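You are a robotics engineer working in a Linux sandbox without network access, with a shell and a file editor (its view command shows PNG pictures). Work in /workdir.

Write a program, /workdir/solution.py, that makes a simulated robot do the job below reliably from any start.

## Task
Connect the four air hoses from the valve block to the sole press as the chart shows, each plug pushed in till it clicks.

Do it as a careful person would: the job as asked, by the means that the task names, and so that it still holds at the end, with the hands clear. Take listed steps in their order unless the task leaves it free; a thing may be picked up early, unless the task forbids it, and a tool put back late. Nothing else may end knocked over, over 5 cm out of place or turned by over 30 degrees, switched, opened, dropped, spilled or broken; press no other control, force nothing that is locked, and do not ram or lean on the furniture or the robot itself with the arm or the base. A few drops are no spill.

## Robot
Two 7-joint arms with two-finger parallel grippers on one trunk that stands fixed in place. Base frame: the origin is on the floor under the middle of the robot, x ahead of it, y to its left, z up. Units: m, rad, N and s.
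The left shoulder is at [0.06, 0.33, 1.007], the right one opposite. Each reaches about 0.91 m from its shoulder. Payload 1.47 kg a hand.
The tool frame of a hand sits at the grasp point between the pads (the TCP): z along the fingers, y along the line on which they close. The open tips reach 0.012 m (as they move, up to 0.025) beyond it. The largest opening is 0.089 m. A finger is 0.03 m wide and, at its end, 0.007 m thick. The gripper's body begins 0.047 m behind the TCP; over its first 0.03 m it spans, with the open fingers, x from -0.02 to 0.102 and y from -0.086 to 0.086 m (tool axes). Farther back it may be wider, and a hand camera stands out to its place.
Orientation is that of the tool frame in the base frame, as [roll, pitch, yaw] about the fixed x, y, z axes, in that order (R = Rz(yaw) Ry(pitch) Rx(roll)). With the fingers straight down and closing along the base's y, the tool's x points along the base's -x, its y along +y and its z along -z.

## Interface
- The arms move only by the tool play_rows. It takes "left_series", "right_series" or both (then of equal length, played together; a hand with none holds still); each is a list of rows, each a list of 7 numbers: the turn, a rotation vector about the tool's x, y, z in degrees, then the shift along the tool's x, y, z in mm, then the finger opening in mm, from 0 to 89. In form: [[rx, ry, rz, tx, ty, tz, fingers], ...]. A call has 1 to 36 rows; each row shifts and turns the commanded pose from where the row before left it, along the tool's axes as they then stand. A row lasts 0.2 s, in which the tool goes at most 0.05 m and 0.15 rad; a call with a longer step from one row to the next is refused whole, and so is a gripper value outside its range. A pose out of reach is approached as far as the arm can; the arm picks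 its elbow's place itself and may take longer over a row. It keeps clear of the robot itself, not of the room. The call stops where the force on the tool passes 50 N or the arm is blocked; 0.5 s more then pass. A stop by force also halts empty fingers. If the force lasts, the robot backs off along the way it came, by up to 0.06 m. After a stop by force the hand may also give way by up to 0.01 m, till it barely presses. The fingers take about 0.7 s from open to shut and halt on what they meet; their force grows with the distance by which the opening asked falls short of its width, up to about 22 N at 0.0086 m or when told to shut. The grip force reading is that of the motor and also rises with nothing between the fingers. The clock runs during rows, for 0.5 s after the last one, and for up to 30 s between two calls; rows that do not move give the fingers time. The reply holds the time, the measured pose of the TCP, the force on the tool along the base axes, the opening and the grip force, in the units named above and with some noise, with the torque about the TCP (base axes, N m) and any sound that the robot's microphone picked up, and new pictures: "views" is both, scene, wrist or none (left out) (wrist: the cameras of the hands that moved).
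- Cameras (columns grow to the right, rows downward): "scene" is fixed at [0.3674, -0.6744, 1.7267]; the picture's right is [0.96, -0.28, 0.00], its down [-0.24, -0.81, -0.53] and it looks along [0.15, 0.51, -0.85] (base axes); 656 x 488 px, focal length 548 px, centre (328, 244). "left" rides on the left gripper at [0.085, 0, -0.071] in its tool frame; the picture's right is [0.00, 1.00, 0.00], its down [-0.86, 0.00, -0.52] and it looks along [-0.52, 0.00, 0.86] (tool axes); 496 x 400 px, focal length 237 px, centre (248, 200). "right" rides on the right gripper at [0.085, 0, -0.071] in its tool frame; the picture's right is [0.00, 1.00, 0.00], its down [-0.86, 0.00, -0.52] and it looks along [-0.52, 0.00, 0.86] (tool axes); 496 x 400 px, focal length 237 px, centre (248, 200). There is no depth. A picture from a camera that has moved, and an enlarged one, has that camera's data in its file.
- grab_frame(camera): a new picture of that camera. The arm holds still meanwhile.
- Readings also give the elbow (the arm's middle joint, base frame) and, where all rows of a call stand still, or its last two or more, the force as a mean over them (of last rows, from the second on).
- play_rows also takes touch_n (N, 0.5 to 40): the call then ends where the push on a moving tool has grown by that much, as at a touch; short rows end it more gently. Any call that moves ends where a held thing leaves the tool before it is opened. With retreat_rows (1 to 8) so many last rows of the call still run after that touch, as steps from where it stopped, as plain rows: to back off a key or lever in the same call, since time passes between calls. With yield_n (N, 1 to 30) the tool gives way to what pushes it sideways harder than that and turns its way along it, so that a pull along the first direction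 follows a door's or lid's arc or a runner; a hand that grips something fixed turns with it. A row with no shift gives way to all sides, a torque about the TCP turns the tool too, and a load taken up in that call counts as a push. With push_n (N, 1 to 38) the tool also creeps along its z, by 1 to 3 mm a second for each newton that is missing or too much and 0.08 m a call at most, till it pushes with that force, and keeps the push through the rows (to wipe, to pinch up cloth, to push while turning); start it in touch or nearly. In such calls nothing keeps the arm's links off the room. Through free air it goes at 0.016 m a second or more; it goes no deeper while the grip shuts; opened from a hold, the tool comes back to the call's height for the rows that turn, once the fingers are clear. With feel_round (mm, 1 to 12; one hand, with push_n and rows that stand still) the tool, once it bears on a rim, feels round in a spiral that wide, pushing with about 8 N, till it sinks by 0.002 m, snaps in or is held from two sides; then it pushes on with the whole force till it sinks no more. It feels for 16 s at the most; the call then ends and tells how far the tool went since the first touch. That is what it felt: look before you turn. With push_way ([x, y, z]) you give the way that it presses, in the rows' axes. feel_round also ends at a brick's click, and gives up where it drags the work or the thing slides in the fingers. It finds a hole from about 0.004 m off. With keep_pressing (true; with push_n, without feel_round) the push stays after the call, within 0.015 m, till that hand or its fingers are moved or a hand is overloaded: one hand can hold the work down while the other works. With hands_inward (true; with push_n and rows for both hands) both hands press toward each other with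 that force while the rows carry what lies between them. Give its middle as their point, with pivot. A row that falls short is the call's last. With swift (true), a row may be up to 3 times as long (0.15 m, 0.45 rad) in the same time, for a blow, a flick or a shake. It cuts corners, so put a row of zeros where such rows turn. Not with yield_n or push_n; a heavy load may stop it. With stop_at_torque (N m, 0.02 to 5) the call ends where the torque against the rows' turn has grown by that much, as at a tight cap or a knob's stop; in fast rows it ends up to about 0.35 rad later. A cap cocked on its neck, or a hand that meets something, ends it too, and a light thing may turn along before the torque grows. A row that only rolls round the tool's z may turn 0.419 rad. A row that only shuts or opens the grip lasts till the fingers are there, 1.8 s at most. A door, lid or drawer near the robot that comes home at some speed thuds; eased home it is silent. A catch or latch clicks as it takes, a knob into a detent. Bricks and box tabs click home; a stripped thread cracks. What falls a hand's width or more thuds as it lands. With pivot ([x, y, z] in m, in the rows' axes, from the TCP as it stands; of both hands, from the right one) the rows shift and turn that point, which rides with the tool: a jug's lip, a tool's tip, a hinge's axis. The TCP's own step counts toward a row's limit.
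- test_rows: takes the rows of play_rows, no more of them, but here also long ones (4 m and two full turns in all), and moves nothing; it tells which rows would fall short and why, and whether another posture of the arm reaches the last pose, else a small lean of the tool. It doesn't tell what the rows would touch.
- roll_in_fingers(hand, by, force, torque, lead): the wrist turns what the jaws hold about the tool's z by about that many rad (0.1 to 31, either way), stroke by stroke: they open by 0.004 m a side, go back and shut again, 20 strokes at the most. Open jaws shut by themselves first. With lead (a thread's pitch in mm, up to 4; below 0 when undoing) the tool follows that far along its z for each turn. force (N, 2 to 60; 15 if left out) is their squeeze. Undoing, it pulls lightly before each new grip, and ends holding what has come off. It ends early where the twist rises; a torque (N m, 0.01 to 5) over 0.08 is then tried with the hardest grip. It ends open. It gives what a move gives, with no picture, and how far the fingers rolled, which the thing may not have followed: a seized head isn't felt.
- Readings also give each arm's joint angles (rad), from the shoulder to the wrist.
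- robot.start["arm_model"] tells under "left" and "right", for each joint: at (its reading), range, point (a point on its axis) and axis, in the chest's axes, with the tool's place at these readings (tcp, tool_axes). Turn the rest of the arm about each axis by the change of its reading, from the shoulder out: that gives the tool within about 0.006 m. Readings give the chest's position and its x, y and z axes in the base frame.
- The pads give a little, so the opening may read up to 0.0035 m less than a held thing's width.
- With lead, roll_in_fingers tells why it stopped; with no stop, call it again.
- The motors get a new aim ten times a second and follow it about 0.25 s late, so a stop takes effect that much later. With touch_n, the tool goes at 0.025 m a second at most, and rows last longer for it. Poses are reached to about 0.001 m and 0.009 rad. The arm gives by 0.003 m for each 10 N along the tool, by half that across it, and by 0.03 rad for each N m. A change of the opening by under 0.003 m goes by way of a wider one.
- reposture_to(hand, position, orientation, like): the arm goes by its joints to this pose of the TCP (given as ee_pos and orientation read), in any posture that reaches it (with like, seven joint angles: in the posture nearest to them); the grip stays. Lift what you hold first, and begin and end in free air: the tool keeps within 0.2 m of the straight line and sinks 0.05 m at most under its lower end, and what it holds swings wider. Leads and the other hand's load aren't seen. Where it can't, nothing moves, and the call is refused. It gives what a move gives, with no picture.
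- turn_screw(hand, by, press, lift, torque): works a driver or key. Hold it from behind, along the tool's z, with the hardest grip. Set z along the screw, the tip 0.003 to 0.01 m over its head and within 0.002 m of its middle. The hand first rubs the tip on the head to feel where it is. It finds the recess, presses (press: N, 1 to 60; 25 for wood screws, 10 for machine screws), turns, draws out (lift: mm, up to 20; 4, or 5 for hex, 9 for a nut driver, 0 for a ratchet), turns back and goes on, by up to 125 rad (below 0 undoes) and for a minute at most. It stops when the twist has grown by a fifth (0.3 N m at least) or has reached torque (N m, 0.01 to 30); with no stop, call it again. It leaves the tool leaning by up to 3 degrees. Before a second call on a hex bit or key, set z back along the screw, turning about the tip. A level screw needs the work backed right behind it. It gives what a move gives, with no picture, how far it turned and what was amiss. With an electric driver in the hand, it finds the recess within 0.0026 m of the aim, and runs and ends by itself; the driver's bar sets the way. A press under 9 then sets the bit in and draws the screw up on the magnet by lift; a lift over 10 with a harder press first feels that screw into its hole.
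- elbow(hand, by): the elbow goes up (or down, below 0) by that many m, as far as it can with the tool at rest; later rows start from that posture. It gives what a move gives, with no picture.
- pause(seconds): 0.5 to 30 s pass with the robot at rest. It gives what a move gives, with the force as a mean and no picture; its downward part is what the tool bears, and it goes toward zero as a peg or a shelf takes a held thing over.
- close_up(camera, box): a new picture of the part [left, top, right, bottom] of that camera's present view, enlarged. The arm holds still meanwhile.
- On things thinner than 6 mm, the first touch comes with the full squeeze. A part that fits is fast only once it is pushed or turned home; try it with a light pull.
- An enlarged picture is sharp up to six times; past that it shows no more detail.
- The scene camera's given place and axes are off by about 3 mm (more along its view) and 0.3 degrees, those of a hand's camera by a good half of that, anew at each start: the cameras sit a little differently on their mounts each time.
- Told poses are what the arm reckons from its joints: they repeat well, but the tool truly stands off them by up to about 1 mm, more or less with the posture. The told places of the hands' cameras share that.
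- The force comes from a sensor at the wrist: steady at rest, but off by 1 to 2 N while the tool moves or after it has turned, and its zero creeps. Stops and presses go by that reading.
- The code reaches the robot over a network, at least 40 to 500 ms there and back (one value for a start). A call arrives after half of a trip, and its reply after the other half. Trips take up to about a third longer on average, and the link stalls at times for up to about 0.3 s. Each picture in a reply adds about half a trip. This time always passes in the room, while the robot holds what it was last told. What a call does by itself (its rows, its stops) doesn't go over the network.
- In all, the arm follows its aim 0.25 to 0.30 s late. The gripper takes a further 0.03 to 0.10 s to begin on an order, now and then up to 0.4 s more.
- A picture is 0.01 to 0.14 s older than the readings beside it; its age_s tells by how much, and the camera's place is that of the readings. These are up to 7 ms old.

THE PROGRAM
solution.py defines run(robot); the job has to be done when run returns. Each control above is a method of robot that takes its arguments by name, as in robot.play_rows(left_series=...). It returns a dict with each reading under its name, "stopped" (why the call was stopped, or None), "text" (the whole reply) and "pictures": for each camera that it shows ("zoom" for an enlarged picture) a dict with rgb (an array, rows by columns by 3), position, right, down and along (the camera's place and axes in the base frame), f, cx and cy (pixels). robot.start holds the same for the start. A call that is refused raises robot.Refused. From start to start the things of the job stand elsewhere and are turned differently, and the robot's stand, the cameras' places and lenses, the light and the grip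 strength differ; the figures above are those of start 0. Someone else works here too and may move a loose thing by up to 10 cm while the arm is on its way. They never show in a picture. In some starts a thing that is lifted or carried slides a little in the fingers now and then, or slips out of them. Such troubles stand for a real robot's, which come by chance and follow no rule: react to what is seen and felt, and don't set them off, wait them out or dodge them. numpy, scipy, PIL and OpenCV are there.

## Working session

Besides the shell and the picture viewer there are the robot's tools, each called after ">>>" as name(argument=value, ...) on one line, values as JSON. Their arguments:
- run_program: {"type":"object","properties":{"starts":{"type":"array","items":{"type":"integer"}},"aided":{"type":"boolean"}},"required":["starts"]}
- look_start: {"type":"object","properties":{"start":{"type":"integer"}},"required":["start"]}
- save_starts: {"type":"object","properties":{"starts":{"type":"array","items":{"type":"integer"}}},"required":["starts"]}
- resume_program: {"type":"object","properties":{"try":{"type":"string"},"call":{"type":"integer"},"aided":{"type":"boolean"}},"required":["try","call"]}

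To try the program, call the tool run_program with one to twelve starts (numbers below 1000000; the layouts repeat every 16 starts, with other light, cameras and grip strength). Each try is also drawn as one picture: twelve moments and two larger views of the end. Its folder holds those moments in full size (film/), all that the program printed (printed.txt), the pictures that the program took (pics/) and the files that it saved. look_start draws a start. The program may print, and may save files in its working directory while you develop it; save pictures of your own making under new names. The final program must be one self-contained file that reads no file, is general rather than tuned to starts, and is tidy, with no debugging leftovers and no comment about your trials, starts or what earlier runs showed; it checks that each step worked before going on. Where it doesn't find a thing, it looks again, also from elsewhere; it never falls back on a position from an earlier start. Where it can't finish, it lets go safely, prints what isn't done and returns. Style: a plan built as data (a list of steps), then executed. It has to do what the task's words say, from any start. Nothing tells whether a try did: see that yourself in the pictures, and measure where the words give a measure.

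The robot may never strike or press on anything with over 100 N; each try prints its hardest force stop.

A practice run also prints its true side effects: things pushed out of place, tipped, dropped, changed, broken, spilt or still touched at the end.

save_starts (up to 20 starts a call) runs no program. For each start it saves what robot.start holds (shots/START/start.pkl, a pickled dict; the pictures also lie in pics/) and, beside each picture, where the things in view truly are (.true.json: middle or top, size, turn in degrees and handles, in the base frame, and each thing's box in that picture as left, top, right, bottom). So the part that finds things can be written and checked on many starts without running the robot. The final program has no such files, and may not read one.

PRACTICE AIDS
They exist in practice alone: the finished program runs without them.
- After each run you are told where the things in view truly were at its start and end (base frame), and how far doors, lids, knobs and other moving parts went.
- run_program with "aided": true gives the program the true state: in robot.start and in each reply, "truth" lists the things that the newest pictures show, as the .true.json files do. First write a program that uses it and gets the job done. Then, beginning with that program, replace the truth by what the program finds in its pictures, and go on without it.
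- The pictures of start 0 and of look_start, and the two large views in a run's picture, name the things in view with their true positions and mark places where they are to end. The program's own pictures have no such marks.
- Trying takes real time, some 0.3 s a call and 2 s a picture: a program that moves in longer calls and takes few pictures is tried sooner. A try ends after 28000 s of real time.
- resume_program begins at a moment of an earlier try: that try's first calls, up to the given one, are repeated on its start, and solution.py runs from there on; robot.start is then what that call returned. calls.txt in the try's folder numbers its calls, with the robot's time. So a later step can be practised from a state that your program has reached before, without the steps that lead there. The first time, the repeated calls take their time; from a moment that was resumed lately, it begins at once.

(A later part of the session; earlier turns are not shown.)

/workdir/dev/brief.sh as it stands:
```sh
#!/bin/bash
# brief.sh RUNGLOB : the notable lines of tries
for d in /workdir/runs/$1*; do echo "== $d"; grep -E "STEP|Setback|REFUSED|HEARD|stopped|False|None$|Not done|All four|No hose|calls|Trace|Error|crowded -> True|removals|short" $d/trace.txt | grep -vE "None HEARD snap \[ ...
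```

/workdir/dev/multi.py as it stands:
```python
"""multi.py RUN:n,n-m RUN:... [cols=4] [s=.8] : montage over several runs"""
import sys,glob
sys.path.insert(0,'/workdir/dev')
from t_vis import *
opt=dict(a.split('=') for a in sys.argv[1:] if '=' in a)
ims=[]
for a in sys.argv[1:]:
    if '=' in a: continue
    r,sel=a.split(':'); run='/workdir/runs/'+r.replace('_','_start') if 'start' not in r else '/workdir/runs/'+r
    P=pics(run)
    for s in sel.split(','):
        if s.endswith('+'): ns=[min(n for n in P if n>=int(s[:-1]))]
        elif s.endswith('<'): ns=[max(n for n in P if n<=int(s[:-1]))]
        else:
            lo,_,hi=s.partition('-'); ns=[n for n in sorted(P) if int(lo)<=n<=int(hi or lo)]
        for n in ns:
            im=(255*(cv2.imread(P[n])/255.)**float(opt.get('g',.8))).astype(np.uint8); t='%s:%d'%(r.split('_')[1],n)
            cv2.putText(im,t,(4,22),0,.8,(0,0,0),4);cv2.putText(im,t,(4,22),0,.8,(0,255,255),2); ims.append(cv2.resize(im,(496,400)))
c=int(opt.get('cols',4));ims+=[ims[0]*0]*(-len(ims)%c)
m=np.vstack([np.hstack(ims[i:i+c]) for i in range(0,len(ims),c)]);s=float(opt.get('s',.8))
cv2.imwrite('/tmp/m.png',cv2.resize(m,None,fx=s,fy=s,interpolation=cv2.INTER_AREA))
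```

View /tmp/m.png

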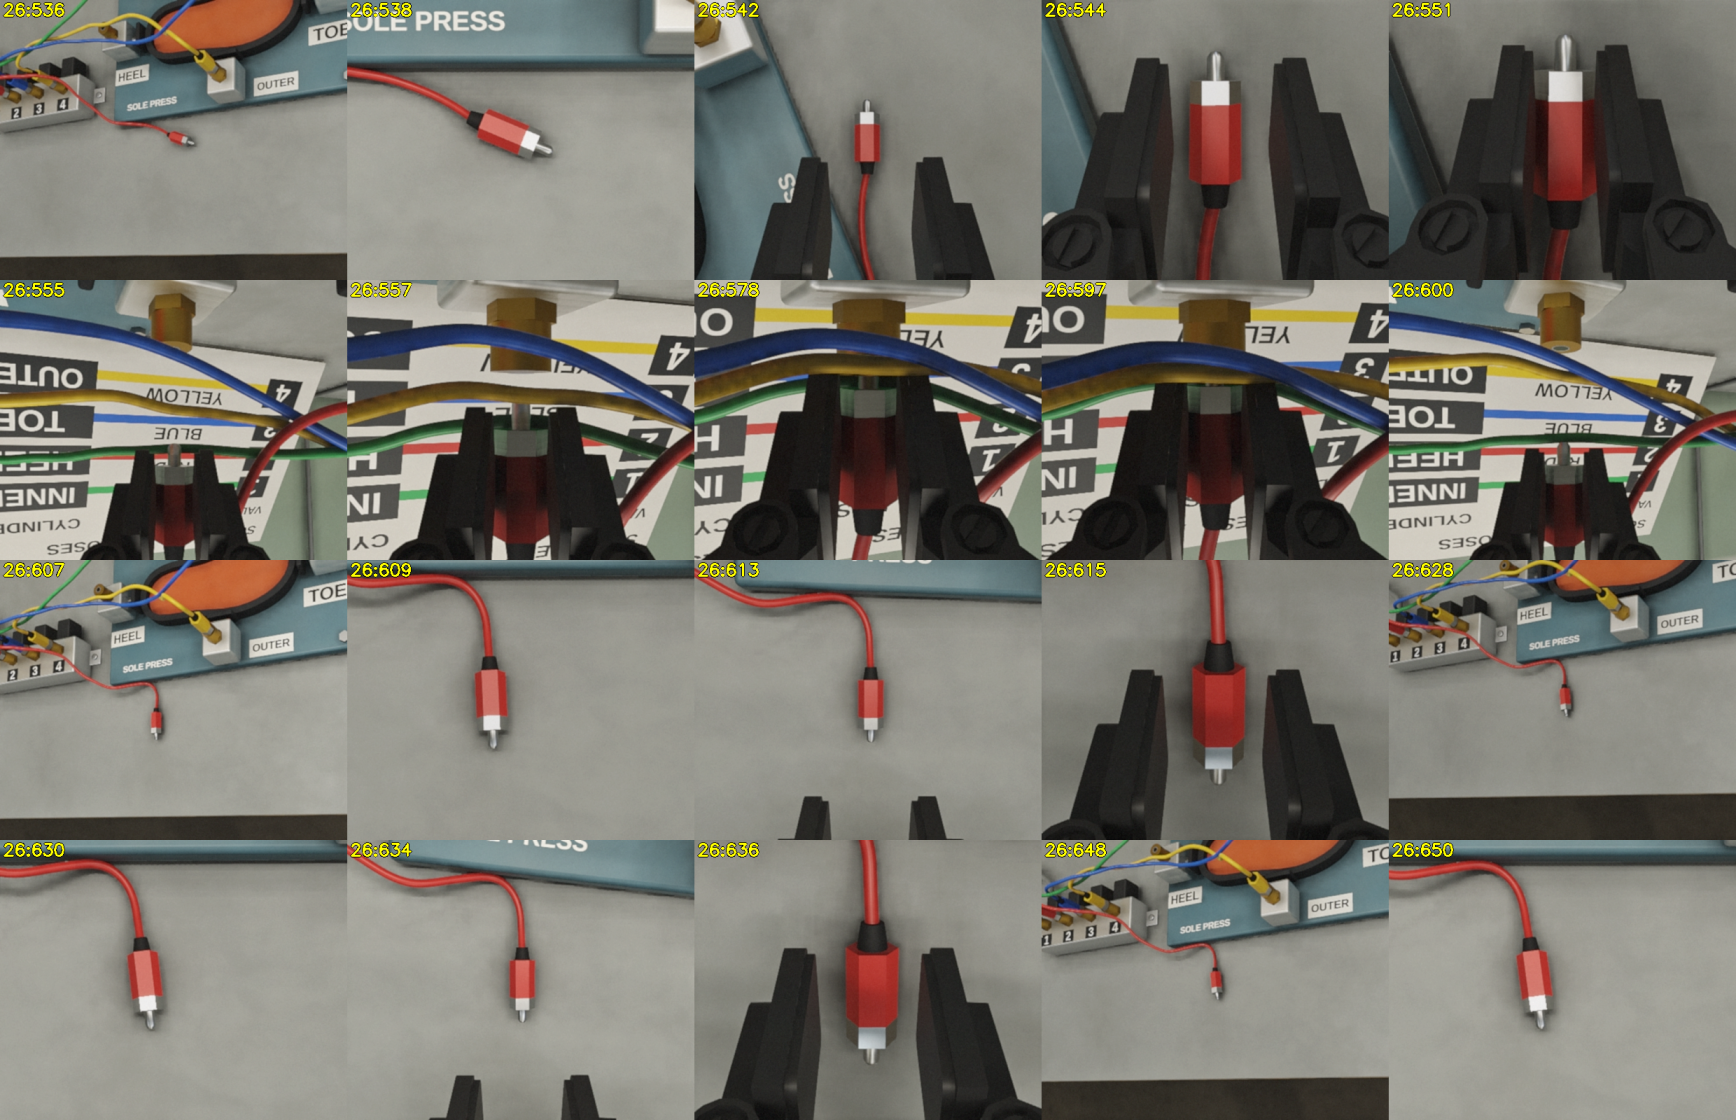

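```bash
cd /workdir && bash dev/brief.sh 017_start13 170 150; bash dev/brief.sh 017_start14 170 150; for s in 11 12 15 22 25; do bash dev/brief.sh 017_start$s 120 30; done; cat dev/s0.py; cat dev/e1.py | head -40
```

```text
== /workdir/runs/017_start13
#30 ('yellow','OUTER', 
  #64 t=92 push -> False
  #72 t=102 push -> False
  #77 t=122 lay_down -> None
Setback: the yellow plug slipped out of the fingers.
#81 ('yellow','OUTER', #122 ('yellow','4', #123 ('yellow','4', #165 ('blue','3', #200 ('blue','TOE', #238 ('red','2', #275 ('red','HEEL', #309 ('green','INNER', #311 ('green','INNER', 
  #319 t=550 removals -> []
  #319 t=550 lay_aside -> False
  #326 t=564 removals -> []
  #326 t=564 removals -> []
  #326 t=564 removals -> []
Setback: no hand can get at the loose end of the green hose.
#326 ('green','INNER', 
  #334 t=576 removals -> []
  #334 t=576 lay_aside -> False
  #341 t=588 removals -> []
  #341 t=588 removals -> []
Setback: no hand can get at the loose end of the green hose.
#341 ('green','INNER', 
  #349 t=600 removals -> []
  #349 t=600 lay_aside -> False
  #356 t=613 removals -> []
  #356 t=613 removals -> []
Setback: no hand can get at the loose end of the green hose.
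#356 ('green','INNER', 
  #364 t=624 removals -> []
  #364 t=624 lay_aside -> False
  #371 t=638 removals -> []
  #371 t=638 removals -> []
Setback: no hand can get at the loose end of the green hose.
#371 ('green','INNER', 
  #379 t=649 removals -> []
  #379 t=649 lay_aside -> False
  #386 t=664 removals -> []
  #386 t=664 removals -> []
  #386 t=664 removals -> []
Setback: no hand can get at the loose end of the green hose.
#386 ('green','INNER', 
  #394 t=675 removals -> []
  #394 t=675 lay_aside -> False
  #401 t=689 removals -> []
Setback: no hand can get at the loose end of the green hose.
#401 ('green','INNER', 
  #409 t=701 removals -> []
  #409 t=701 lay_aside -> False
  #416 t=715 removals -> []
  #416 t=715 removals -> []
Setback: no hand can get at the loose end of the green hose.
#416 ('green','1', #418 ('green','1', 
   #460 REFUSED reposture_to it found no way there; nothing moved
   #460 REFUSED reposture_to it found no way there; nothing moved
   #460 REFUSED reposture_to it found no way there; nothing moved
#466 ('green','INNER', 
Setback: there is no room for the hand at the green plug.
#476 ('green','INNER', 
Setback: there is no room for the hand at the green plug.
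#486 ('green','INNER', 
Setback: there is no room for the hand at the green plug.
#497 ('green','INNER', 
  #501 t=887 removals -> [R(left c0.6 l70 s0), R(left c0.8 l88 s0), R(right c0.8 l88 s0), R(left c0.9 l70 s0)]
  #514 t=921 lay_down -> None
   #518 REFUSED reposture_to it found no way there; nothing moved
   #518 REFUSED reposture_to it found no way there; nothing moved
   #518 REFUSED reposture_to it found no way there; nothing moved
#524 ('green','INNER', 
   #563 REFUSED reposture_to it found no way there; nothing moved
   #563 REFUSED reposture_to it found no way there; nothing moved
   #563 REFUSED reposture_to it found no way there; nothing moved
All four hoses are connected.
calls 569 clock 1046.3 real 955
== /workdir/runs/017_start14
#37 ('yellow','OUTER', #73 ('yellow','4', #74 ('yellow','4', 
  #81 t=120 removals -> [R(right c-0.7 l-88 s0), R(left c-0.7 l-88 s0), R(right c-0.7 l88 s0), R(left c-0.7 l88 s0)]
   #92 play_rows stopped in row 1 (right hand): the held thing left the tool; the commanded pose is now the measured one  []
  #93 t=143 lay_down -> None
#97 ('yellow','4', 
  #104 t=168 removals -> [R(right c-0.8 l-88 s0), R(left c-0.8 l-88 s0), R(right c-0.8 l88 s0), R(left c-0.8 l88 s0)]
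  #117 t=203 lay_down -> None
#121 ('yellow','4', #158 ('blue','TOE', #199 ('blue','3', #200 ('blue','3', 
  #207 t=370 removals -> [R(right c-1.1 l-88 s0), R(right c-1.1 l88 s0), R(left c-1.1 l88 s0), R(left c-1.1 l-88 s0)]
  #219 t=393 lay_down -> None
#223 ('blue','3', 
  #230 t=420 removals -> [R(right c-1.1 l-88 s0), R(left c-1.1 l88 s0), R(right c-1.1 l88 s0), R(left c-1.1 l-88 s0)]
   #242 play_rows stopped in row 3 (right hand): the held thing left the tool; the commanded pose is now the measured one  []
  #242 t=443 lay_down -> None
#246 ('blue','3', 
  #253 t=469 removals -> [R(right c-1.1 l-88 s0), R(left c-1.1 l88 s0), R(left c-1.1 l-88 s0), R(right c-1.1 l88 s0)]
  #264 t=501 lay_down -> None
#268 ('blue','3', 
   #286 play_rows None HEARD thud []
#308 ('red','2', #350 ('red','HEEL', #354 ('red','HEEL', 
  #361 t=676 removals -> [R(left c0.6 l70 s0), R(right c0.6 l70 s0), R(left c0.8 l40 s0), R(left c0.8 l40 s0)]
  #364 t=684 measure_plug red -> None
Setback: the red plug doesn't lie as it was seen.
#367 ('red','HEEL', 
  #374 t=701 removals -> [R(left c0.8 l40 s0), R(left c0.8 l40 s0), R(right c0.9 l-50 s0), R(right c0.9 l40 s0)]
  #386 t=736 lay_down -> None
#390 ('red','HEEL', #429 ('green','1', #464 ('green','INNER', 
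All four hoses are connected.
calls 509 clock 977.4 real 961
== /workdir/runs/017_start11
  #8 t=12 mount_offset -> None
  #30 t=41 measure_plug red -> None
#34 ('yellow','OUTER', #70 ('yellow','4', #106 ('blue','TOE', #144 ('blue','3', #180 ('red','2', 
  #183 t=285 measure_plug red -> None
#222 ('red','HEEL', #223 ('red','HEEL', 
  #230 t=359 removals -> [R(left c-1.1 l88 s0), R(left c-1.1 l-88 s0), R(right c-1.1 l-88 s0), R(right c-1.1 l88 s0)]
  #243 t=389 lay_down -> None
#247 ('red','HEEL', #286 ('green','INNER', #327 ('green','1', 
All four hoses are connected.
calls 365 clock 609.1 real 736
== /workdir/runs/017_start12
  #4 t=9 mount_offset -> None
  #10 t=18 mount_offset -> None
#34 ('yellow','OUTER', #71 ('yellow','4', #109 ('blue','TOE', #146 ('blue','3', #180 ('red','2', #216 ('red','HEEL', #253 ('green','INNER', #291 ('green','1', #292 ('green','1', 
  #296 t=576 removals -> [R(left c-0.8 l88 s0), R(left c-0.8 l-88 s0), R(left c-0.5 l-70 s0), R(left c-0.5 l88 s0)]
  #309 t=613 lay_down -> None
#313 ('green','1', 
   #351 REFUSED reposture_to it found no way there; nothing moved
All four hoses are connected.
calls 357 clock 734.1 real 823
== /workdir/runs/017_start15
#32 ('yellow','OUTER', #68 ('yellow','4', #69 ('yellow','4', 
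  #76 t=96 removals -> [R(right c-1.1 l-88 s0), R(left c-1.1 l-88 s0), R(left c-1.1 l88 s0), R(right c-1.1 l88 s0)]
   #87 play_rows stopped in row 9 (right hand): the held thing left the tool; the commanded pose is now the measured one
  #88 t=119 lay_down -> None
#92 ('yellow','4', 
  #99 t=141 removals -> [R(right c-1.1 l-88 s0), R(left c-1.1 l-88 s0), R(left c-1.1 l88 s0), R(right c-1.1 l88 s0)]
  #112 t=173 lay_down -> None
#116 ('yellow','4', #154 ('blue','TOE', #188 ('blue','3', #189 ('blue','3', 
  #196 t=316 removals -> [R(left c-1.1 l88 s0), R(left c-1.1 l-88 s0), R(right c-1.1 l88 s0), R(right c-1.1 l-88 s0)]
  #209 t=336 lay_down -> None
#213 ('blue','3', #255 ('red','2', #291 ('red','HEEL', #326 ('green','1', #361 ('green','INNER', 
All four hoses are connected.
calls 402 clock 665.5 real 808
== /workdir/runs/017_start22
  #4 t=8 mount_offset -> None
  #10 t=14 mount_offset -> None
#32 ('yellow','OUTER', #68 ('yellow','4', #69 ('yellow','4', 
  #76 t=107 removals -> [R(left c-1.1 l-88 s0), R(right c-1.1 l88 s0), R(right c-1.1 l-88 s0), R(left c-0.8 l-70 s0)]
  #88 t=140 lay_down -> None
#92 ('yellow','4', #128 ('blue','TOE', #164 ('blue','3', #200 ('red','2', #237 ('red','HEEL', #272 ('green','INNER', #313 ('green','1', 
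All four hoses are connected.
calls 357 clock 605.9 real 728
== /workdir/runs/017_start25
  #4 t=8 mount_offset -> None
  #10 t=16 mount_offset -> None
#33 ('yellow','OUTER', #69 ('yellow','4', #106 ('blue','TOE', #144 ('blue','3', #179 ('red','2', #216 ('red','HEEL', #252 ('green','1', #288 ('green','INNER', 
All four hoses are connected.
calls 330 clock 572.5 real 685

S0=b'\x80\x04\x95\xbc\x06\x00\x00\x00\x00\x00\x00}\x94\x8c\tarm_model\x94}\x94(\x8c\x04left\x94}\x94(\x8c\x02at\x94]\x94(G?\xea\x9eD\xfa\x05\x14<G\xbf\xccd\xec\xe9\xa2\xc6iG\xbf\xc5D\xbb\x1a\xf3\xa1MG?\xfa\xbev\xc8\xb49XG\xbf\xa2\x7f\xa1\xa0\xcf\x18\x01G?\xfb\x06\xad-\xcb\x14fG\xc0\x03\xd2\x9d\xc7%\xc3\xdfe\x8c\x05range\x94]\x94(]\x94(G\xc0\x08oD\x91)\x88\x90G@\x08oD\x91)\x88\x90e]\x94(G\xc0\x002V\xff\xc1\x15\xdfG@\x00y\xd5\xe4\xa3\x83\'e]\x94(G\xc0\x08oD\x91)\x88\x90G@\x08oD\x91)\x88\x90e]\x94(G\xbf\xaa\xce\xee\x0f<\xb3\xe5G@\tE\xbc\x01\xa3n/e]\x94(G\xc0\x08oD\x91)\x88\x90G@\x08oD\x91)\x88\x90e]\x94(G\xbf\xfa\x87i\xec,\xe4eG@\x08\xda\x80If{_e]\x94(G\xc0\x08oD\x91)\x88\x90G@\x08oD\x91)\x88\x90ee\x8c\x05point\x94]\x94(]\x94(G?\xae\xb8Q\xeb\x85\x1e\xb8G?\xd5\x1e\xb8Q\xeb\x85\x1fG\x00\x00\x00\x00\x00\x00\x00\x00e]\x94(G?\xae\xb8Q\xeb\x85\x1e\xb8G?\xd5\x1e\xb8Q\xeb\x85\x1fG\x00\x00\x00\x00\x00\x00\x00\x00e]\x94(G?\x90\xff\x97$tS\x8fG?\xd8*\x990\xbe\r\xedG?\xd2J\x8c\x15L\x98_e]\x94(G?\xad/\x1a\x9f\xbev\xc9G?\xd6&\x80\x9dIQ\x83G?\xd3\x05S&\x17\xc1\xbee]\x94(G?\xd4m\xc5\xd68\x86YG?\xc2n\x97\x8dO\xdf;G?\xda\x85\x87\x93\xdd\x97\xf6e]\x94(G?\xd4m\xc5\xd68\x86YG?\xc2n\x97\x8dO\xdf;G?\xda\x85\x87\x93\xdd\x97\xf6e]\x94(G?\xd8?\xe5\xc9\x1d\x14\xe4G?\xb8\xdb\x8b\xacq\x0c\xb3G?\xd4PH\x16\xf0\x06\x8eee\x8c\x04axis\x94]\x94(]\x94(G\x00\x00\x00\x00\x00\x00\x00\x00G\x00\x00\x00\x00\x00\x00\x00\x00G\xbf\xf0\x00\x00\x00\x00\x00\x00e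]\x94(G?\xe7\xa6\xb5\x0b\x0f\'\xbbG?\xe5\x8e!\x96R\xbd<G\x00\x00\x00\x00\x00\x00\x00\x00e]\x94(G?\xc2\xf4\xf0\xd8D\xd0\x14G\xbf\xc4\xd0\x13\xa9*0UG\xbf\xef7K\xc6\xa7\xef\x9ee]\x94(G?\xe3\xd9\x7fb\xb6\xae}G?\xe9\x12n\x97\x8dO\xdfG\xbf\xa2\xa3\x05S&\x17\xc2e]\x94(G\xbf\xe8\xff\x97$tS\x8fG?\xe3\x9d\xb2-\x0eV\x04G\xbf\xbe!\x96R\xbd<6e]\x94(G?\xe3\xc1\xbd\xa5\x11\x9c\xe0G?\xe9,\xa5zxl"G\xbfC\xa9*0U2ae]\x94(G?F\xf0\x06\x8d\xb8\xba\xc7G?*6\xe2\xeb\x1cC-G?\xf0\x00\x00\x00\x00\x00\x00ee\x8c\x06slides\x94]\x94(\x89\x89\x89\x89\x89\x89\x89e\x8c\x03tcp\x94]\x94(G?\xd8>BZ\xeec G?\xb8\xdb\x8b\xacq\x0c\xb3G?\xc5s\xea\xb3g\xa0\xf9e\x8c\ttool_axes\x94]\x94(]\x94(G\xbf\xf0\x00\x00\x00\x00\x00\x00G?Z6\xe2\xeb\x1cC-G?F\xf0\x06\x8d\xb8\xba\xc7e]\x94(G?Z6\xe2\xeb\x1cC-G?\xf0\x00\x00\x00\x00\x00\x00G\xbf*6\xe2\xeb\x1cC-e]\x94(G\xbfF\xf0\x06\x8d\xb8\xba\xc7G\xbf*6\xe2\xeb\x1cC-G\xbf\xf0\x00\x00\x00\x00\x00\x00eeu\x8c\x05right\x94}\x94(h\x05]\x94(G?\xf2\xc4\x08\xd8\xec\x95\xc0G\xbf\xe6A\x9e0\x01O\x8bG\xbf\xdc?\xbb\xd7\xb2\x03\x1dG?\xff\xc6\xb2k\xf8v\x9fG\xbf\xd2,\x90\x81\xc2\xe3?G?\xfc\xb1z\xccN\xf8\x8cG\xc0\x03\x0b\x87\xbd\xcf\x03\x08eh\x07]\x94(]\x94(G\xc0\x08oD\x91)\x88\x90G@\x08oD\x91)\x88\x90e]\x94(G\xc0\x002V\xff\xc1\x15\xdfG@\x00y\xd5\xe4\xa3\x83\'e]\x94(G\xc0\x08oD\x91)\x88\x90G@\x08oD\x91)\x88\x90e]\x94(G\xbf\xaa\xce\xee\x0f<\xb3\xe5G@\tE\xbc\x01\xa3n/e]\x94(G\xc0\x08oD\x91)\x88\x90G@\x08oD\x91)\x88\x90e]\x94(G\xbf\xfa\x87i\xec,\xe4eG@\x08\xda\x80If{_e]\x94(G\xc0\x08oD\x91)\x88\x90G@\x08oD\x91)\x88\x90eeh\x10]\x94(]\x94(G?\xae\xb8Q\xeb\x85\x1e\xb8G\xbf\xd5\x1e\xb8Q\xeb\x85\x1fG\x00\x00\x00\x00\x00\x00\x00\x00e]\x94(G?\xae\xb8Q\xeb\x85\x1e\xb8G\xbf\xd5\x1e\xb8Q\xeb\x85\x1fG\x00\x00\x00\x00\x00\x00\x00\x00e]\x94(G\xbf\x8a6\xe2\xeb\x1cC-G\xbf\xe0\x19e+\xd3\xc3aG?\xcc\xc9\x85\xf0oiDe]\x94(G?\x96\x87+\x02\x0cI\xbaG\xbf\xde\x9a\xd4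,<\x9e\xedG?\xd0Xy=\xd9\x7fce]\x94(G?\xd1\x19\xce\x07_o\xd2G\xbf\xd1\x99\x99\x99\x99\x99\x9aG?\xd9\xd1N;\xcd5\xa8e]\x94(G?\xd1\x19\xce\x07_o\xd2G\xbf\xd1\x99\x99\x99\x99\x99\x9aG?\xd9\xd1N;\xcd5\xa8e]\x94(G?\xd4\x9e\xec\xbf\xb1[WG\xbf\xcc~($\x0bx\x03G?\xd3\x9c\x0e\xbe\xdf\xa4@eeh\x19]\x94(]\x94(G\x00\x00\x00\x00\x00\x00\x00\x00G\x00\x00\x00\x00\x00\x00\x00\x00G?\xf0\x00\x00\x00\x00\x00\x00e]\x94(G\xbf\xed\x7fb\xb6\xae}VG?\xd8\xcep:\xfb~\x91G\x00\x00\x00\x00\x00\x00\x00\x00e]\x94(G\xbf\xcf\xcb\x92:)\xc7zG\xbf\xe2\xe7\x03\xaf\xb7\xe9\x10G?\xe8\x90\xff\x97$tTe]\x94(G\xbf\xe6\x9a\xd4,<\x9e\xedG?\xe4\xe3\xbc\xd3Z\x85\x88G?\xd1\x85\xf0oiDge]\x94(G?\xe6\x9dIQ\x82\xa9\x93G?\xe5\x83{J#9\xc1G?\xcc9X\x10bM\xd3e]\x94(G\xbf\xe6\x0e\xbe\xdf\xa4?\xe6G?\xe7/\x1a\x9f\xbev\xc9G?@bM\xd2\xf1\xa9\xfce]\x94(G\xbf@bM\xd2\xf1\xa9\xfcG?*6\xe2\xeb\x1cC-G\xbf\xf0\x00\x00\x00\x00\x00\x00eeh"]\x94(\x89\x89\x89\x89\x89\x89\x89eh$]\x94(G?\xd4\x9dIQ\x82\xa9\x93G\xbf\xcc~($\x0bx\x03G?\xc4\x0bx\x03F\xdc]eh&]\x94(]\x94(G\xbf\xf0\x00\x00\x00\x00\x00\x00G?:6\xe2\xeb\x1cC-G?@bM\xd2\xf1\xa9\xfce]\x94(G?:6\xe2\xeb\x1cC-G?\xf0\x00\x00\x00\x00\x00\x00G?*6\xe2\xeb\x1cC-e]\x94(G\xbf@bM\xd2\xf1\xa9\xfcG?*6\xe2\xeb\x1cC-G\xbf\xf0\x00\x00\x00\x00\x00\x00eeuus.'

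def run(robot):
    s0=pickle.loads(S0)
    robot=_Link(robot); robot.start=dict(robot.start,arm_model=s0['arm_model'],pictures={h:dict(rgb=np.full((400,496,3),128),f=237,cx=248,cy=200) for h in HANDS})
    arm=Arm(robot,'left');arm.opening=0
    base=Pose(np.array([.6388,.2538,.819]),arm.pose.axes);h=unit([-1,1,0]);k=np.cross(UP,h)
    for d,o in [(h,x) for x in(0,1,-1,1.5,-1.5,2,-2,2.5,-2.5,3,-3)]+[(k,x) for x in(1,-1,2,-2,3,-3)]:
        arm.settle(shifted(base,.012*UP+d*o/1000));arm.move(arm.aim,still=2);free=arm.force
        e=(arm.pose.place-base.place)*1000;print('offset h %.1f k %.1f'%(e@h,e@k))
        by=-.004*UP
        for i in range(4):
            arm.move(shifted(arm.aim,by),step=.0025,still=2);load=arm.force-free;e=(arm.pose.place-base.place)*1000
            print('     short %.1f h %.1f k %.1f  load h %.1f k %.1f z %.1f'%(e[2],e@h,e@k,load@h,load@k,load[2]))
            if e[2]<7 or load[2]>5.5: break
            by=np.r_[np.clip(0.00035*load[:2],-.001,.001),-.001]
        arm.move(shifted(arm.aim,(base.place[2]+.013-arm.aim.place[2])*UP),step=.004)
        if o in(-2,-3): print([(t['centre'],t['tilt']) for t in robot.grab_frame(camera='scene')['truth'] if t['name']=='green hose plug'])
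```

```bash
cd /workdir && awk '/^#309/,/^#341/' runs/017_start13/trace.txt | cut -c1-220 | head -30; awk '/^#416/,/^#524/' runs/017_start13/trace.txt | grep -v aim-pose | cut -c1-220 | head -70; awk '/^#30 /,/^#81/' runs/017_start13/trace.txt | cut -c1-220; python dev/multi.py 017_13:309-326,466-476,497-506 cols=5 s=.7
```

```text
#309 t=538 STEP ('green', 'INNER', '1')
  #311 t=538 find_plugs green -> [P([0.5085 0.3306 0.7483] z=[-0.766  0.643  0.   ] room 1.000), P([ 0.5343 -0.1     0.7483] z=[-0.174 -0.985  0.   ] room 1.000)]
  #311 t=538 best_routes -> []
#311 t=538 STEP ('green', 'INNER', '1')
     supports [0.84]
  #314 t=541 measure_plug green -> P([0.5063 0.332  0.7542] z=[-0.781  0.533 -0.326] room 1.000)
     supports [0.98]
  #318 t=546 measure_plug green -> P([ 0.5322 -0.1061  0.7509] z=[-0.211 -0.974 -0.089] room 1.000)
  #319 t=550 find_plugs green -> [P([0.5063 0.332  0.7542] z=[-0.781  0.533 -0.326] room 1.000), P([ 0.5322 -0.1061  0.7509] z=[-0.211 -0.974 -0.089] room 1.000)]
  #319 t=550 best_routes -> []
  #319 t=550 rests -> [P([ 0.4788 -0.1093  0.7474] z=[-0.019 -1.    -0.   ]), P([ 0.4888 -0.1093  0.7474] z=[-0.012 -1.    -0.   ]), P([ 0.4488 -0.0892  0.7474] z=[-0.041 -0.999 -0.   ])]
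  #319 t=550 removals -> []
  #319 t=550 lay_aside -> False
  #326 t=564 rests -> [P([ 0.4589 -0.0492  0.7474] z=[-0.037 -0.999 -0.   ]), P([ 0.4489 -0.0492  0.7474] z=[-0.045 -0.999 -0.   ]), P([ 0.4289 -0.0492  0.7474] z=[-0.061 -0.998 -0.   ])]
  #326 t=564 removals -> []
  #326 t=564 rests -> [P([ 0.4589 -0.0492  0.7474] z=[-0.037 -0.999 -0.   ]), P([ 0.4489 -0.0492  0.7474] z=[-0.045 -0.999 -0.   ]), P([ 0.4689 -0.0292  0.7474] z=[-0.031 -1.    -0.   ])]
  #326 t=564 removals -> []
  #326 t=564 rests -> [P([ 0.4589 -0.0292  0.7474] z=[-0.039 -0.999 -0.   ]), P([ 0.4489 -0.0292  0.7474] z=[-0.048 -0.999 -0.   ]), P([ 0.4689 -0.0492  0.7474] z=[-0.029 -1.    -0.   ])]
  #326 t=564 removals -> []
Setback: no hand can get at the loose end of the green hose.
#326 t=564 STEP ('green', 'INNER', '1')
     supports [0.84]
  #329 t=567 measure_plug green -> P([0.5061 0.3319 0.7544] z=[-0.779  0.531 -0.332] room 1.000)
     supports [0.98]
  #333 t=572 measure_plug green -> P([ 0.532  -0.1064  0.7509] z=[-0.211 -0.973 -0.092] room 1.000)
  #334 t=576 find_plugs green -> [P([0.5061 0.3319 0.7544] z=[-0.779  0.531 -0.332] room 1.000), P([ 0.532  -0.1064  0.7509] z=[-0.211 -0.973 -0.092] room 1.000)]
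  #334 t=576 best_routes -> []
  #334 t=576 rests -> [P([ 0.4788 -0.1093  0.7474] z=[-0.019 -1.    -0.   ]), P([ 0.4888 -0.1093  0.7474] z=[-0.012 -1.    -0.   ]), P([ 0.4488 -0.0892  0.7474] z=[-0.041 -0.999 -0.   ])]
  #334 t=576 removals -> []
  #334 t=576 lay_aside -> False
#416 t=715 STEP ('green', '1', 'INNER')
  #418 t=715 find_plugs green -> [P([0.5088 0.3306 0.7483] z=[-0.766  0.643  0.   ] room 1.000), P([ 0.5344 -0.0998  0.7483] z=[-0.174 -0.985  0.   ] room 1.000)]
  #418 t=715 best_routes -> []
#418 t=715 STEP ('green', '1', 'INNER')
     supports [0.85]
  #421 t=718 measure_plug green -> P([0.5061 0.3321 0.7543] z=[-0.78   0.533 -0.329] room 1.000)
     supports [0.97]
  #425 t=724 measure_plug green -> P([ 0.5321 -0.1063  0.7511] z=[-0.211 -0.973 -0.09 ] room 1.000)
  #426 t=727 find_plugs green -> [P([0.5061 0.3321 0.7543] z=[-0.78   0.533 -0.329] room 1.000), P([ 0.5321 -0.1063  0.7511] z=[-0.211 -0.973 -0.09 ] room 1.000)]
  #426 t=727 best_routes -> [R(left c2.0 l53 s150)]
     supports [0.95]
  #429 t=734 measure_plug green -> P([0.5061 0.332  0.7543] z=[-0.774  0.536 -0.337] room 1.000)
     supports [0.94]
  #431 t=737 measure_plug green -> P([0.506  0.3322 0.7545] z=[-0.775  0.533 -0.34 ] room 1.000)
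   #436 grip left 0 [0.4996 0.3372 0.774 ] w 0.016 28.5 q [-0.02  0.39  0.07  2.1  -0.23  0.92  2.76]
     supports [0.86]
  #437 t=745 measure_held -> P([-0.0129 -0.0001  0.0159] z=[0.8   0.016 0.6  ])
     supports [0.82]
  #441 t=752 measure_held -> P([-0.0145  0.0002  0.0169] z=[0.801 0.011 0.599])
     socket [0.6028 0.3908 0.7977] 0.88
     supports [0.76, 0.76, 0.76, 0.76, 0.39, 0.44, 0.76, 0.74, 0.57, 0.1, 0.12, 0.15, 0.41, 0.18, 0.21, 0.16, 0.14, 0.1, 0.14, 0.17, 0.2, 0.13, 0.15, 0.15, 0.21, 0.44, 0.59]
  #443 t=754 measure_held -> P([-0.0143  0.0004  0.0164] z=[0.804 0.012 0.594])
     socket [0.6034 0.3906 0.7975] 0.63
  #443 t=754 line_up -> [[0.6034 0.3906 0.7975], P([-0.0143  0.0004  0.0164] z=[0.804 0.012 0.594])]
   #454 play_rows None HEARD snap []
  #456 t=772 push -> True
  #456 t=772 push_home -> home
   #457 grip left 0.024 [0.5848 0.4009 0.8152] w 0.0235 0.0 q [-0.15  0.32 -0.16  2.31  1.87  0.71  0.66]
   #460 REFUSED reposture_to it found no way there; nothing moved
   #460 REFUSED reposture_to it found no way there; nothing moved
   #460 REFUSED reposture_to it found no way there; nothing moved
  #465 t=805 inspect -> None
#466 t=809 STEP ('green', 'INNER', '1')
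     supports [0.8, 0.7, 0.8, 0.8, 0.53, 0.47, 0.79, 0.7, 0.8, 0.37, 0.32, 0.41, 0.61, 0.54, 0.5, 0.45, 0.35, 0.44, 0.56, 0.48, 0.49, 0.47, 0.47, 0.43, 0.8, 0.73, 0.74]
  #469 t=813 measure_plug green -> P([0.5337 0.013  0.7574] z=[-0.526 -0.733 -0.432] room 1.000)
  #470 t=816 find_plugs green -> [P([0.5337 0.013  0.7574] z=[-0.526 -0.733 -0.432] room 1.000)]
  #470 t=816 best_routes -> [R(left c3.8 l45 s200)]
     supports [0.85]
  #473 t=822 measure_plug green -> P([0.5339 0.0133 0.7548] z=[-0.505 -0.725 -0.469] room 1.000)
Setback: there is no room for the hand at the green plug.
#476 t=832 STEP ('green', 'INNER', '1')
     supports [0.8, 0.68, 0.75, 0.6, 0.52, 0.49, 0.8, 0.68, 0.8, 0.29, 0.3, 0.47, 0.61, 0.51, 0.5, 0.45, 0.41, 0.41, 0.56, 0.53, 0.55, 0.41, 0.42, 0.42, 0.73, 0.72, 0.75]
  #479 t=835 measure_plug green -> P([0.5339 0.0129 0.7567] z=[-0.536 -0.737 -0.413] room 1.000)
  #480 t=839 find_plugs green -> [P([0.5339 0.0129 0.7567] z=[-0.536 -0.737 -0.413] room 1.000)]
  #480 t=839 best_routes -> [R(left c3.8 l45 s200)]
     supports [0.85]
  #483 t=845 measure_plug green -> P([0.5339 0.0135 0.7551] z=[-0.508 -0.723 -0.468] room 1.000)
Setback: there is no room for the hand at the green plug.
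#486 t=856 STEP ('green', 'INNER', '1')
     supports [0.8, 0.68, 0.8, 0.8, 0.51, 0.48, 0.8, 0.68, 0.75, 0.38, 0.32, 0.32, 0.48, 0.47, 0.58, 0.46, 0.42, 0.4, 0.52, 0.53, 0.5, 0.4, 0.4, 0.42, 0.74, 0.71, 0.76]
  #490 t=860 measure_plug green -> P([0.5341 0.0131 0.7566] z=[-0.534 -0.735 -0.418] room 1.000)
  #491 t=863 find_plugs green -> [P([0.5341 0.0131 0.7566] z=[-0.534 -0.735 -0.418] room 1.000)]
  #491 t=863 best_routes -> [R(left c3.8 l45 s200)]
     supports [0.87]
  #494 t=870 measure_plug green -> P([0.5337 0.0134 0.7557] z=[-0.507 -0.723 -0.469] room 1.000)
Setback: there is no room for the hand at the green plug.
#497 t=880 STEP ('green', 'INNER', '1')
     supports [0.8, 0.68, 0.8, 0.8, 0.58, 0.46, 0.8, 0.67, 0.8, 0.39, 0.39, 0.48, 0.54, 0.48, 0.57, 0.45, 0.31, 0.45, 0.59, 0.54, 0.54, 0.42, 0.41, 0.41, 0.8, 0.72, 0.76]
  #500 t=884 measure_plug green -> P([0.5339 0.013  0.7558] z=[-0.54 -0.74 -0.4 ] room 1.000)
  #501 t=887 find_plugs green -> [P([0.5339 0.013  0.7558] z=[-0.54 -0.74 -0.4 ] room 1.000)]
  #501 t=887 best_routes -> []
  #501 t=887 rests -> [P([ 0.459  -0.0092  0.7474] z=[-0.109 -0.994 -0.   ]), P([ 0.469  -0.0092  0.7474] z=[-0.101 -0.995 -0.   ]), P([ 0.429  -0.0092  0.7474] z=[-0.131 -0.991 -0.   ])]
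  #501 t=887 removals -> [R(left c0.6 l70 s0), R(left c0.8 l88 s0), R(right c0.8 l88 s0), R(left c0.9 l70 s0)]
     supports [0.78, 0.77, 0.82, 0.59, 0.54, 0.57, 0.82]
  #504 t=894 measure_plug green -> P([0.5336 0.0132 0.7562] z=[-0.505 -0.718 -0.479] room 1.000)
     supports [0.98]
  #506 t=897 measure_plug green -> P([0.5336 0.0134 0.7567] z=[-0.502 -0.714 -0.487] room 1.000)
   #512 grip left 0 [0.5391 0.0307 0.7887] w 0.0037 28.0 q [ 0.62  0.55 -0.02  1.84 -0.22  0.76 -1.42]
  #514 t=921 lay_down -> None
  #514 t=921 lay_aside -> True
#30 t=39 STEP ('yellow', 'OUTER', '4')
  #32 t=39 find_plugs yellow -> [P([0.4666 0.0325 0.7483] z=[-0.438  0.899  0.   ] room 1.000), P([ 0.5494 -0.352   0.7483] z=[ 0.174 -0.985  0.   ] room 1.000)]
  #32 t=39 best_routes -> [R(right c1.2 l45 s250), R(right c6.0 l45 s240)]
     supports [0.98]
  #35 t=50 measure_plug yellow -> P([ 0.5512 -0.3521  0.749 ] z=[ 0.158 -0.987  0.024] room 1.000)
     supports [0.99]
  #37 t=53 measure_plug yellow -> P([ 0.5512 -0.3521  0.7479] z=[ 0.157 -0.988  0.005] room 1.000)
   #40 play_rows stopped in row 16 (right hand): the force on the tool changed by as much as was asked; the commanded pose now lies on the row's line, as far along as the tool got  []
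   #42 grip right 0 [ 0.5506 -0.3478  0.7692] w 0.016 27.6 q [ 0.27  0.52 -0.02  2.08 -1.02  0.96  2.45]
     supports [0.97]
  #43 t=62 measure_held -> P([-0.0121 -0.0003  0.0181] z=[ 0.708 -0.005  0.706])
     supports [0.94]
  #47 t=70 measure_held -> P([-0.0135 -0.0005  0.0187] z=[ 0.708 -0.005  0.707])
     socket [ 0.5669 -0.0492  0.818 ] 0.69
     supports [0.97]
  #49 t=71 measure_held -> P([-0.0129 -0.0004  0.0182] z=[ 0.714 -0.005  0.7  ])
     socket [ 0.5663 -0.0508  0.8188] 0.26
  #49 t=71 line_up -> [[ 0.5669 -0.0492  0.818 ], P([-0.0129 -0.0004  0.0182] z=[ 0.714 -0.005  0.7  ])]
      aim-pose [-0.6 -0.3 -0.5] pos [ 0.5595 -0.069   0.8522] F [-0.22 -0.48 -0.16] w 0.016 28.0
      aim-pose [-0.6 -0.1 -0.6] pos [ 0.5595 -0.0692  0.8473] F [-0.2  -0.33 -0.33] w 0.016 28.0
      aim-pose [-0.3  0.  -0.1] pos [ 0.5592 -0.0693  0.8446] F [-0.53 -0.22 -0.25] w 0.016 28.0
      aim-pose [-0.4  0.2 -2. ] pos [ 0.5592 -0.0694  0.8443] F [-1.68 -1.05  2.82] w 0.016 28.0
      aim-pose [-1.4 -0.3 -4. ] pos [ 0.5591 -0.0694  0.8441] F [-1.57 -1.13  5.84] w 0.016 27.6
      aim-pose [-2.3 -0.7 -6.1] pos [ 0.559  -0.0695  0.844 ] F [-1.17 -1.12  8.59] w 0.016 28.2
      aim-pose [-3.  -1.1 -8.2] pos [ 0.5589 -0.0696  0.8439] F [-0.5  -0.11 10.97] w 0.016 28.3
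      aim-pose [ -3.6  -1.1 -10.3] pos [ 0.5589 -0.0697  0.8438] F [-1.97 -0.87 14.49] w 0.016 27.7
      aim-pose [ -4.6  -1.3 -12.3] pos [ 0.5587 -0.0699  0.8436] F [ 0.07  0.03 16.51] w 0.016 27.6
      aim-pose [ -4.9  -1.3 -14.4] pos [ 0.5586 -0.07    0.8435] F [-1.13 -0.73 20.06] w 0.016 28.2
      aim-pose [ -5.9  -1.5 -16.7] pos [ 0.5587 -0.0702  0.8436] F [-0.61 -0.75 22.75] w 0.016 28.2
      aim-pose [-0.6 -0.5 -1.5] pos [ 0.5574 -0.0692  0.8444] F [-0.59 -0.88  0.2 ] w 0.016 28.2
  #64 t=92 push -> False
     supports [0.97]
  #65 t=92 measure_held -> P([-0.013  -0.0005  0.0183] z=[0.714 0.001 0.7  ])
   #66 grip right 0.024 [ 0.5572 -0.0697  0.8438] w 0.0235 0.0 q [-0.04  0.34  0.44  2.18  1.36  0.46  1.05]
   #70 grip right 0 [ 0.5589 -0.0681  0.8452] w 0.0 22.9 q [-0.04  0.35  0.43  2.17  1.35  0.46  1.06]
      aim-pose [-0.2 -0.3 -0.8] pos [ 0.5587 -0.068   0.845 ] F [-0.41 -1.4   1.01] w 0.0 22.3
      aim-pose [-0.2  0.6 -1.6] pos [ 0.5587 -0.0689  0.8428] F [-0.84 -2.63  2.27] w 0.0 22.5
  #72 t=102 push -> False
     supports [0.15, 0.11, 0.08, 0.08, 0.17, 0.09, 0.11, 0.12, 0.12, 0.13, 0.05, 0.19, 0.12, 0.11, 0.15, 0.09, 0.11, 0.1, 0.07, 0.12, 0.12, 0.09, 0.1, 0.08, 0.05, 0.11, 0.09]
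  #73 t=102 measure_held -> P([-0.0115  0.      0.017 ] z=[0.714 0.    0.7  ])
  #73 t=102 push_home -> jammed
  #77 t=122 lay_down -> None
Setback: the yellow plug slipped out of the fingers.
   #78 grip right 0.024 [ 0.5508 -0.3473  0.8399] w 0.0241 0.0 q [-0.15  0.24  0.12  2.13 -0.04  0.77  1.41]
#81 t=137 STEP ('yellow', 'OUTER', '4')
```

View /tmp/m.png

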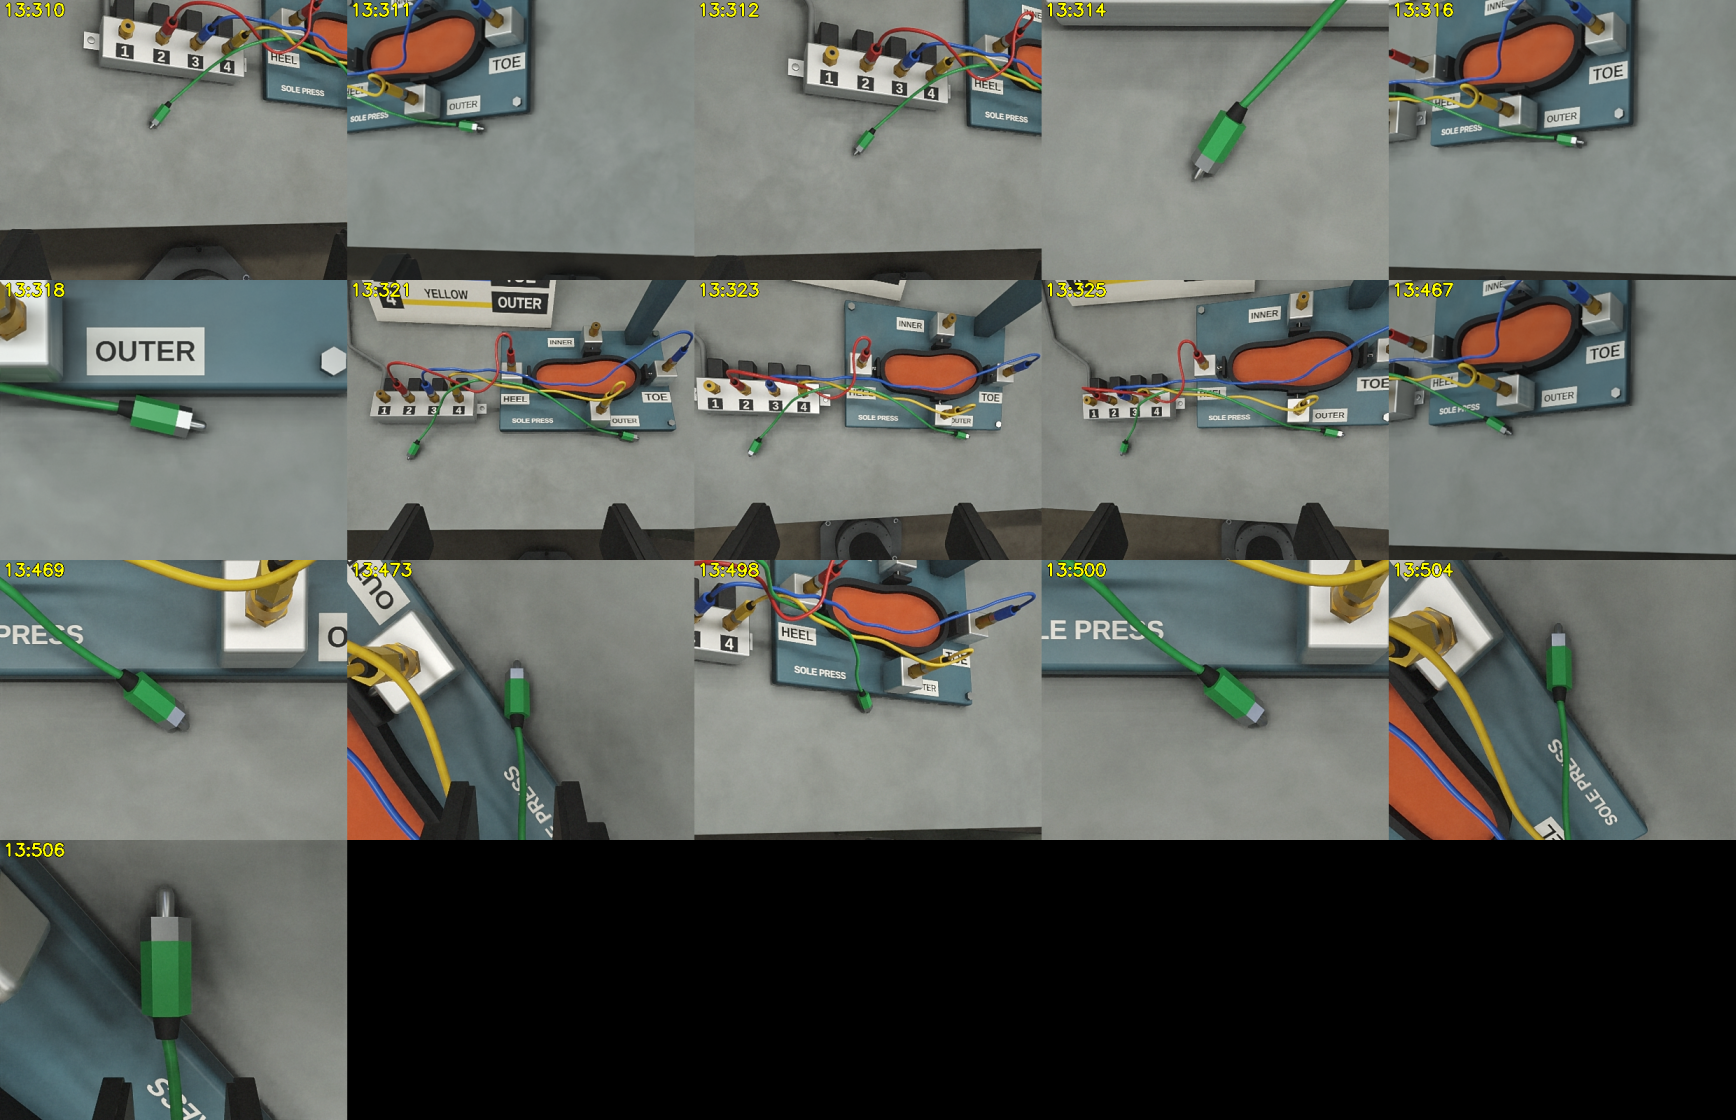

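```bash
cd /workdir && head -20 runs/017_start13/trace.txt | cut -c1-200; python dev/show.py 017_start13 44-74 cols=3 s=1.1
```

```text
  #4 t=8 mount_offset -> [ 0.0027  0.0006 -0.0012]
  #8 t=13 mount_offset -> [-0.0009  0.0014 -0.0011]
  #12 t=18 find_fixture -> P([0.6042 0.3142 0.7421] z=[0. 0. 1.])
  #15 t=24 find_fixture -> P([ 0.6589 -0.0396  0.7404] z=[0. 0. 1.])
  #18 t=34 survey -> [[1, green, INNER], [2, red, HEEL], [3, blue, TOE], [4, yellow, OUTER]]
  #22 t=39 find_plugs yellow -> [P([0.4666 0.0323 0.7483] z=[-0.438  0.899  0.   ] room 1.000), P([ 0.5494 -0.352   0.7483] z=[ 0.174 -0.985  0.   ] room 1.000)]
  #25 t=39 find_plugs blue -> [P([0.4346 0.3759 0.7483] z=[-0.035  0.999  0.   ] room 1.000), P([ 0.4461 -0.2044  0.7483] z=[ 0.035 -0.999  0.   ] room 1.000)]
  #27 t=39 find_plugs red -> [P([0.5148 0.1304 0.7483] z=[ 0.035 -0.999  0.   ] room 0.024), P([0.4579 0.5176 0.7483] z=[-0.174  0.985  0.   ] room 1.000)]
  #30 t=39 find_plugs green -> [P([0.4709 0.3156 0.7483] z=[-0.174  0.985  0.   ] room 0.023), P([ 0.5053 -0.1991  0.7483] z=[ 0.174 -0.985  0.   ] room 0.013)]
#30 t=39 STEP ('yellow', 'OUTER', '4')
  #32 t=39 find_plugs yellow -> [P([0.4666 0.0325 0.7483] z=[-0.438  0.899  0.   ] room 1.000), P([ 0.5494 -0.352   0.7483] z=[ 0.174 -0.985  0.   ] room 1.000)]
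  #32 t=39 best_routes -> [R(right c1.2 l45 s250), R(right c6.0 l45 s240)]
     supports [0.98]
  #35 t=50 measure_plug yellow -> P([ 0.5512 -0.3521  0.749 ] z=[ 0.158 -0.987  0.024] room 1.000)
     supports [0.99]
  #37 t=53 measure_plug yellow -> P([ 0.5512 -0.3521  0.7479] z=[ 0.157 -0.988  0.005] room 1.000)
   #40 play_rows stopped in row 16 (right hand): the force on the tool changed by as much as was asked; the commanded pose now lies on the row's line, as far along as the tool got  []
   #42 grip right 0 [ 0.5506 -0.3478  0.7692] w 0.016 27.6 q [ 0.27  0.52 -0.02  2.08 -1.02  0.96  2.45]
     supports [0.97]
  #43 t=62 measure_held -> P([-0.0121 -0.0003  0.0181] z=[ 0.708 -0.005  0.706])
```

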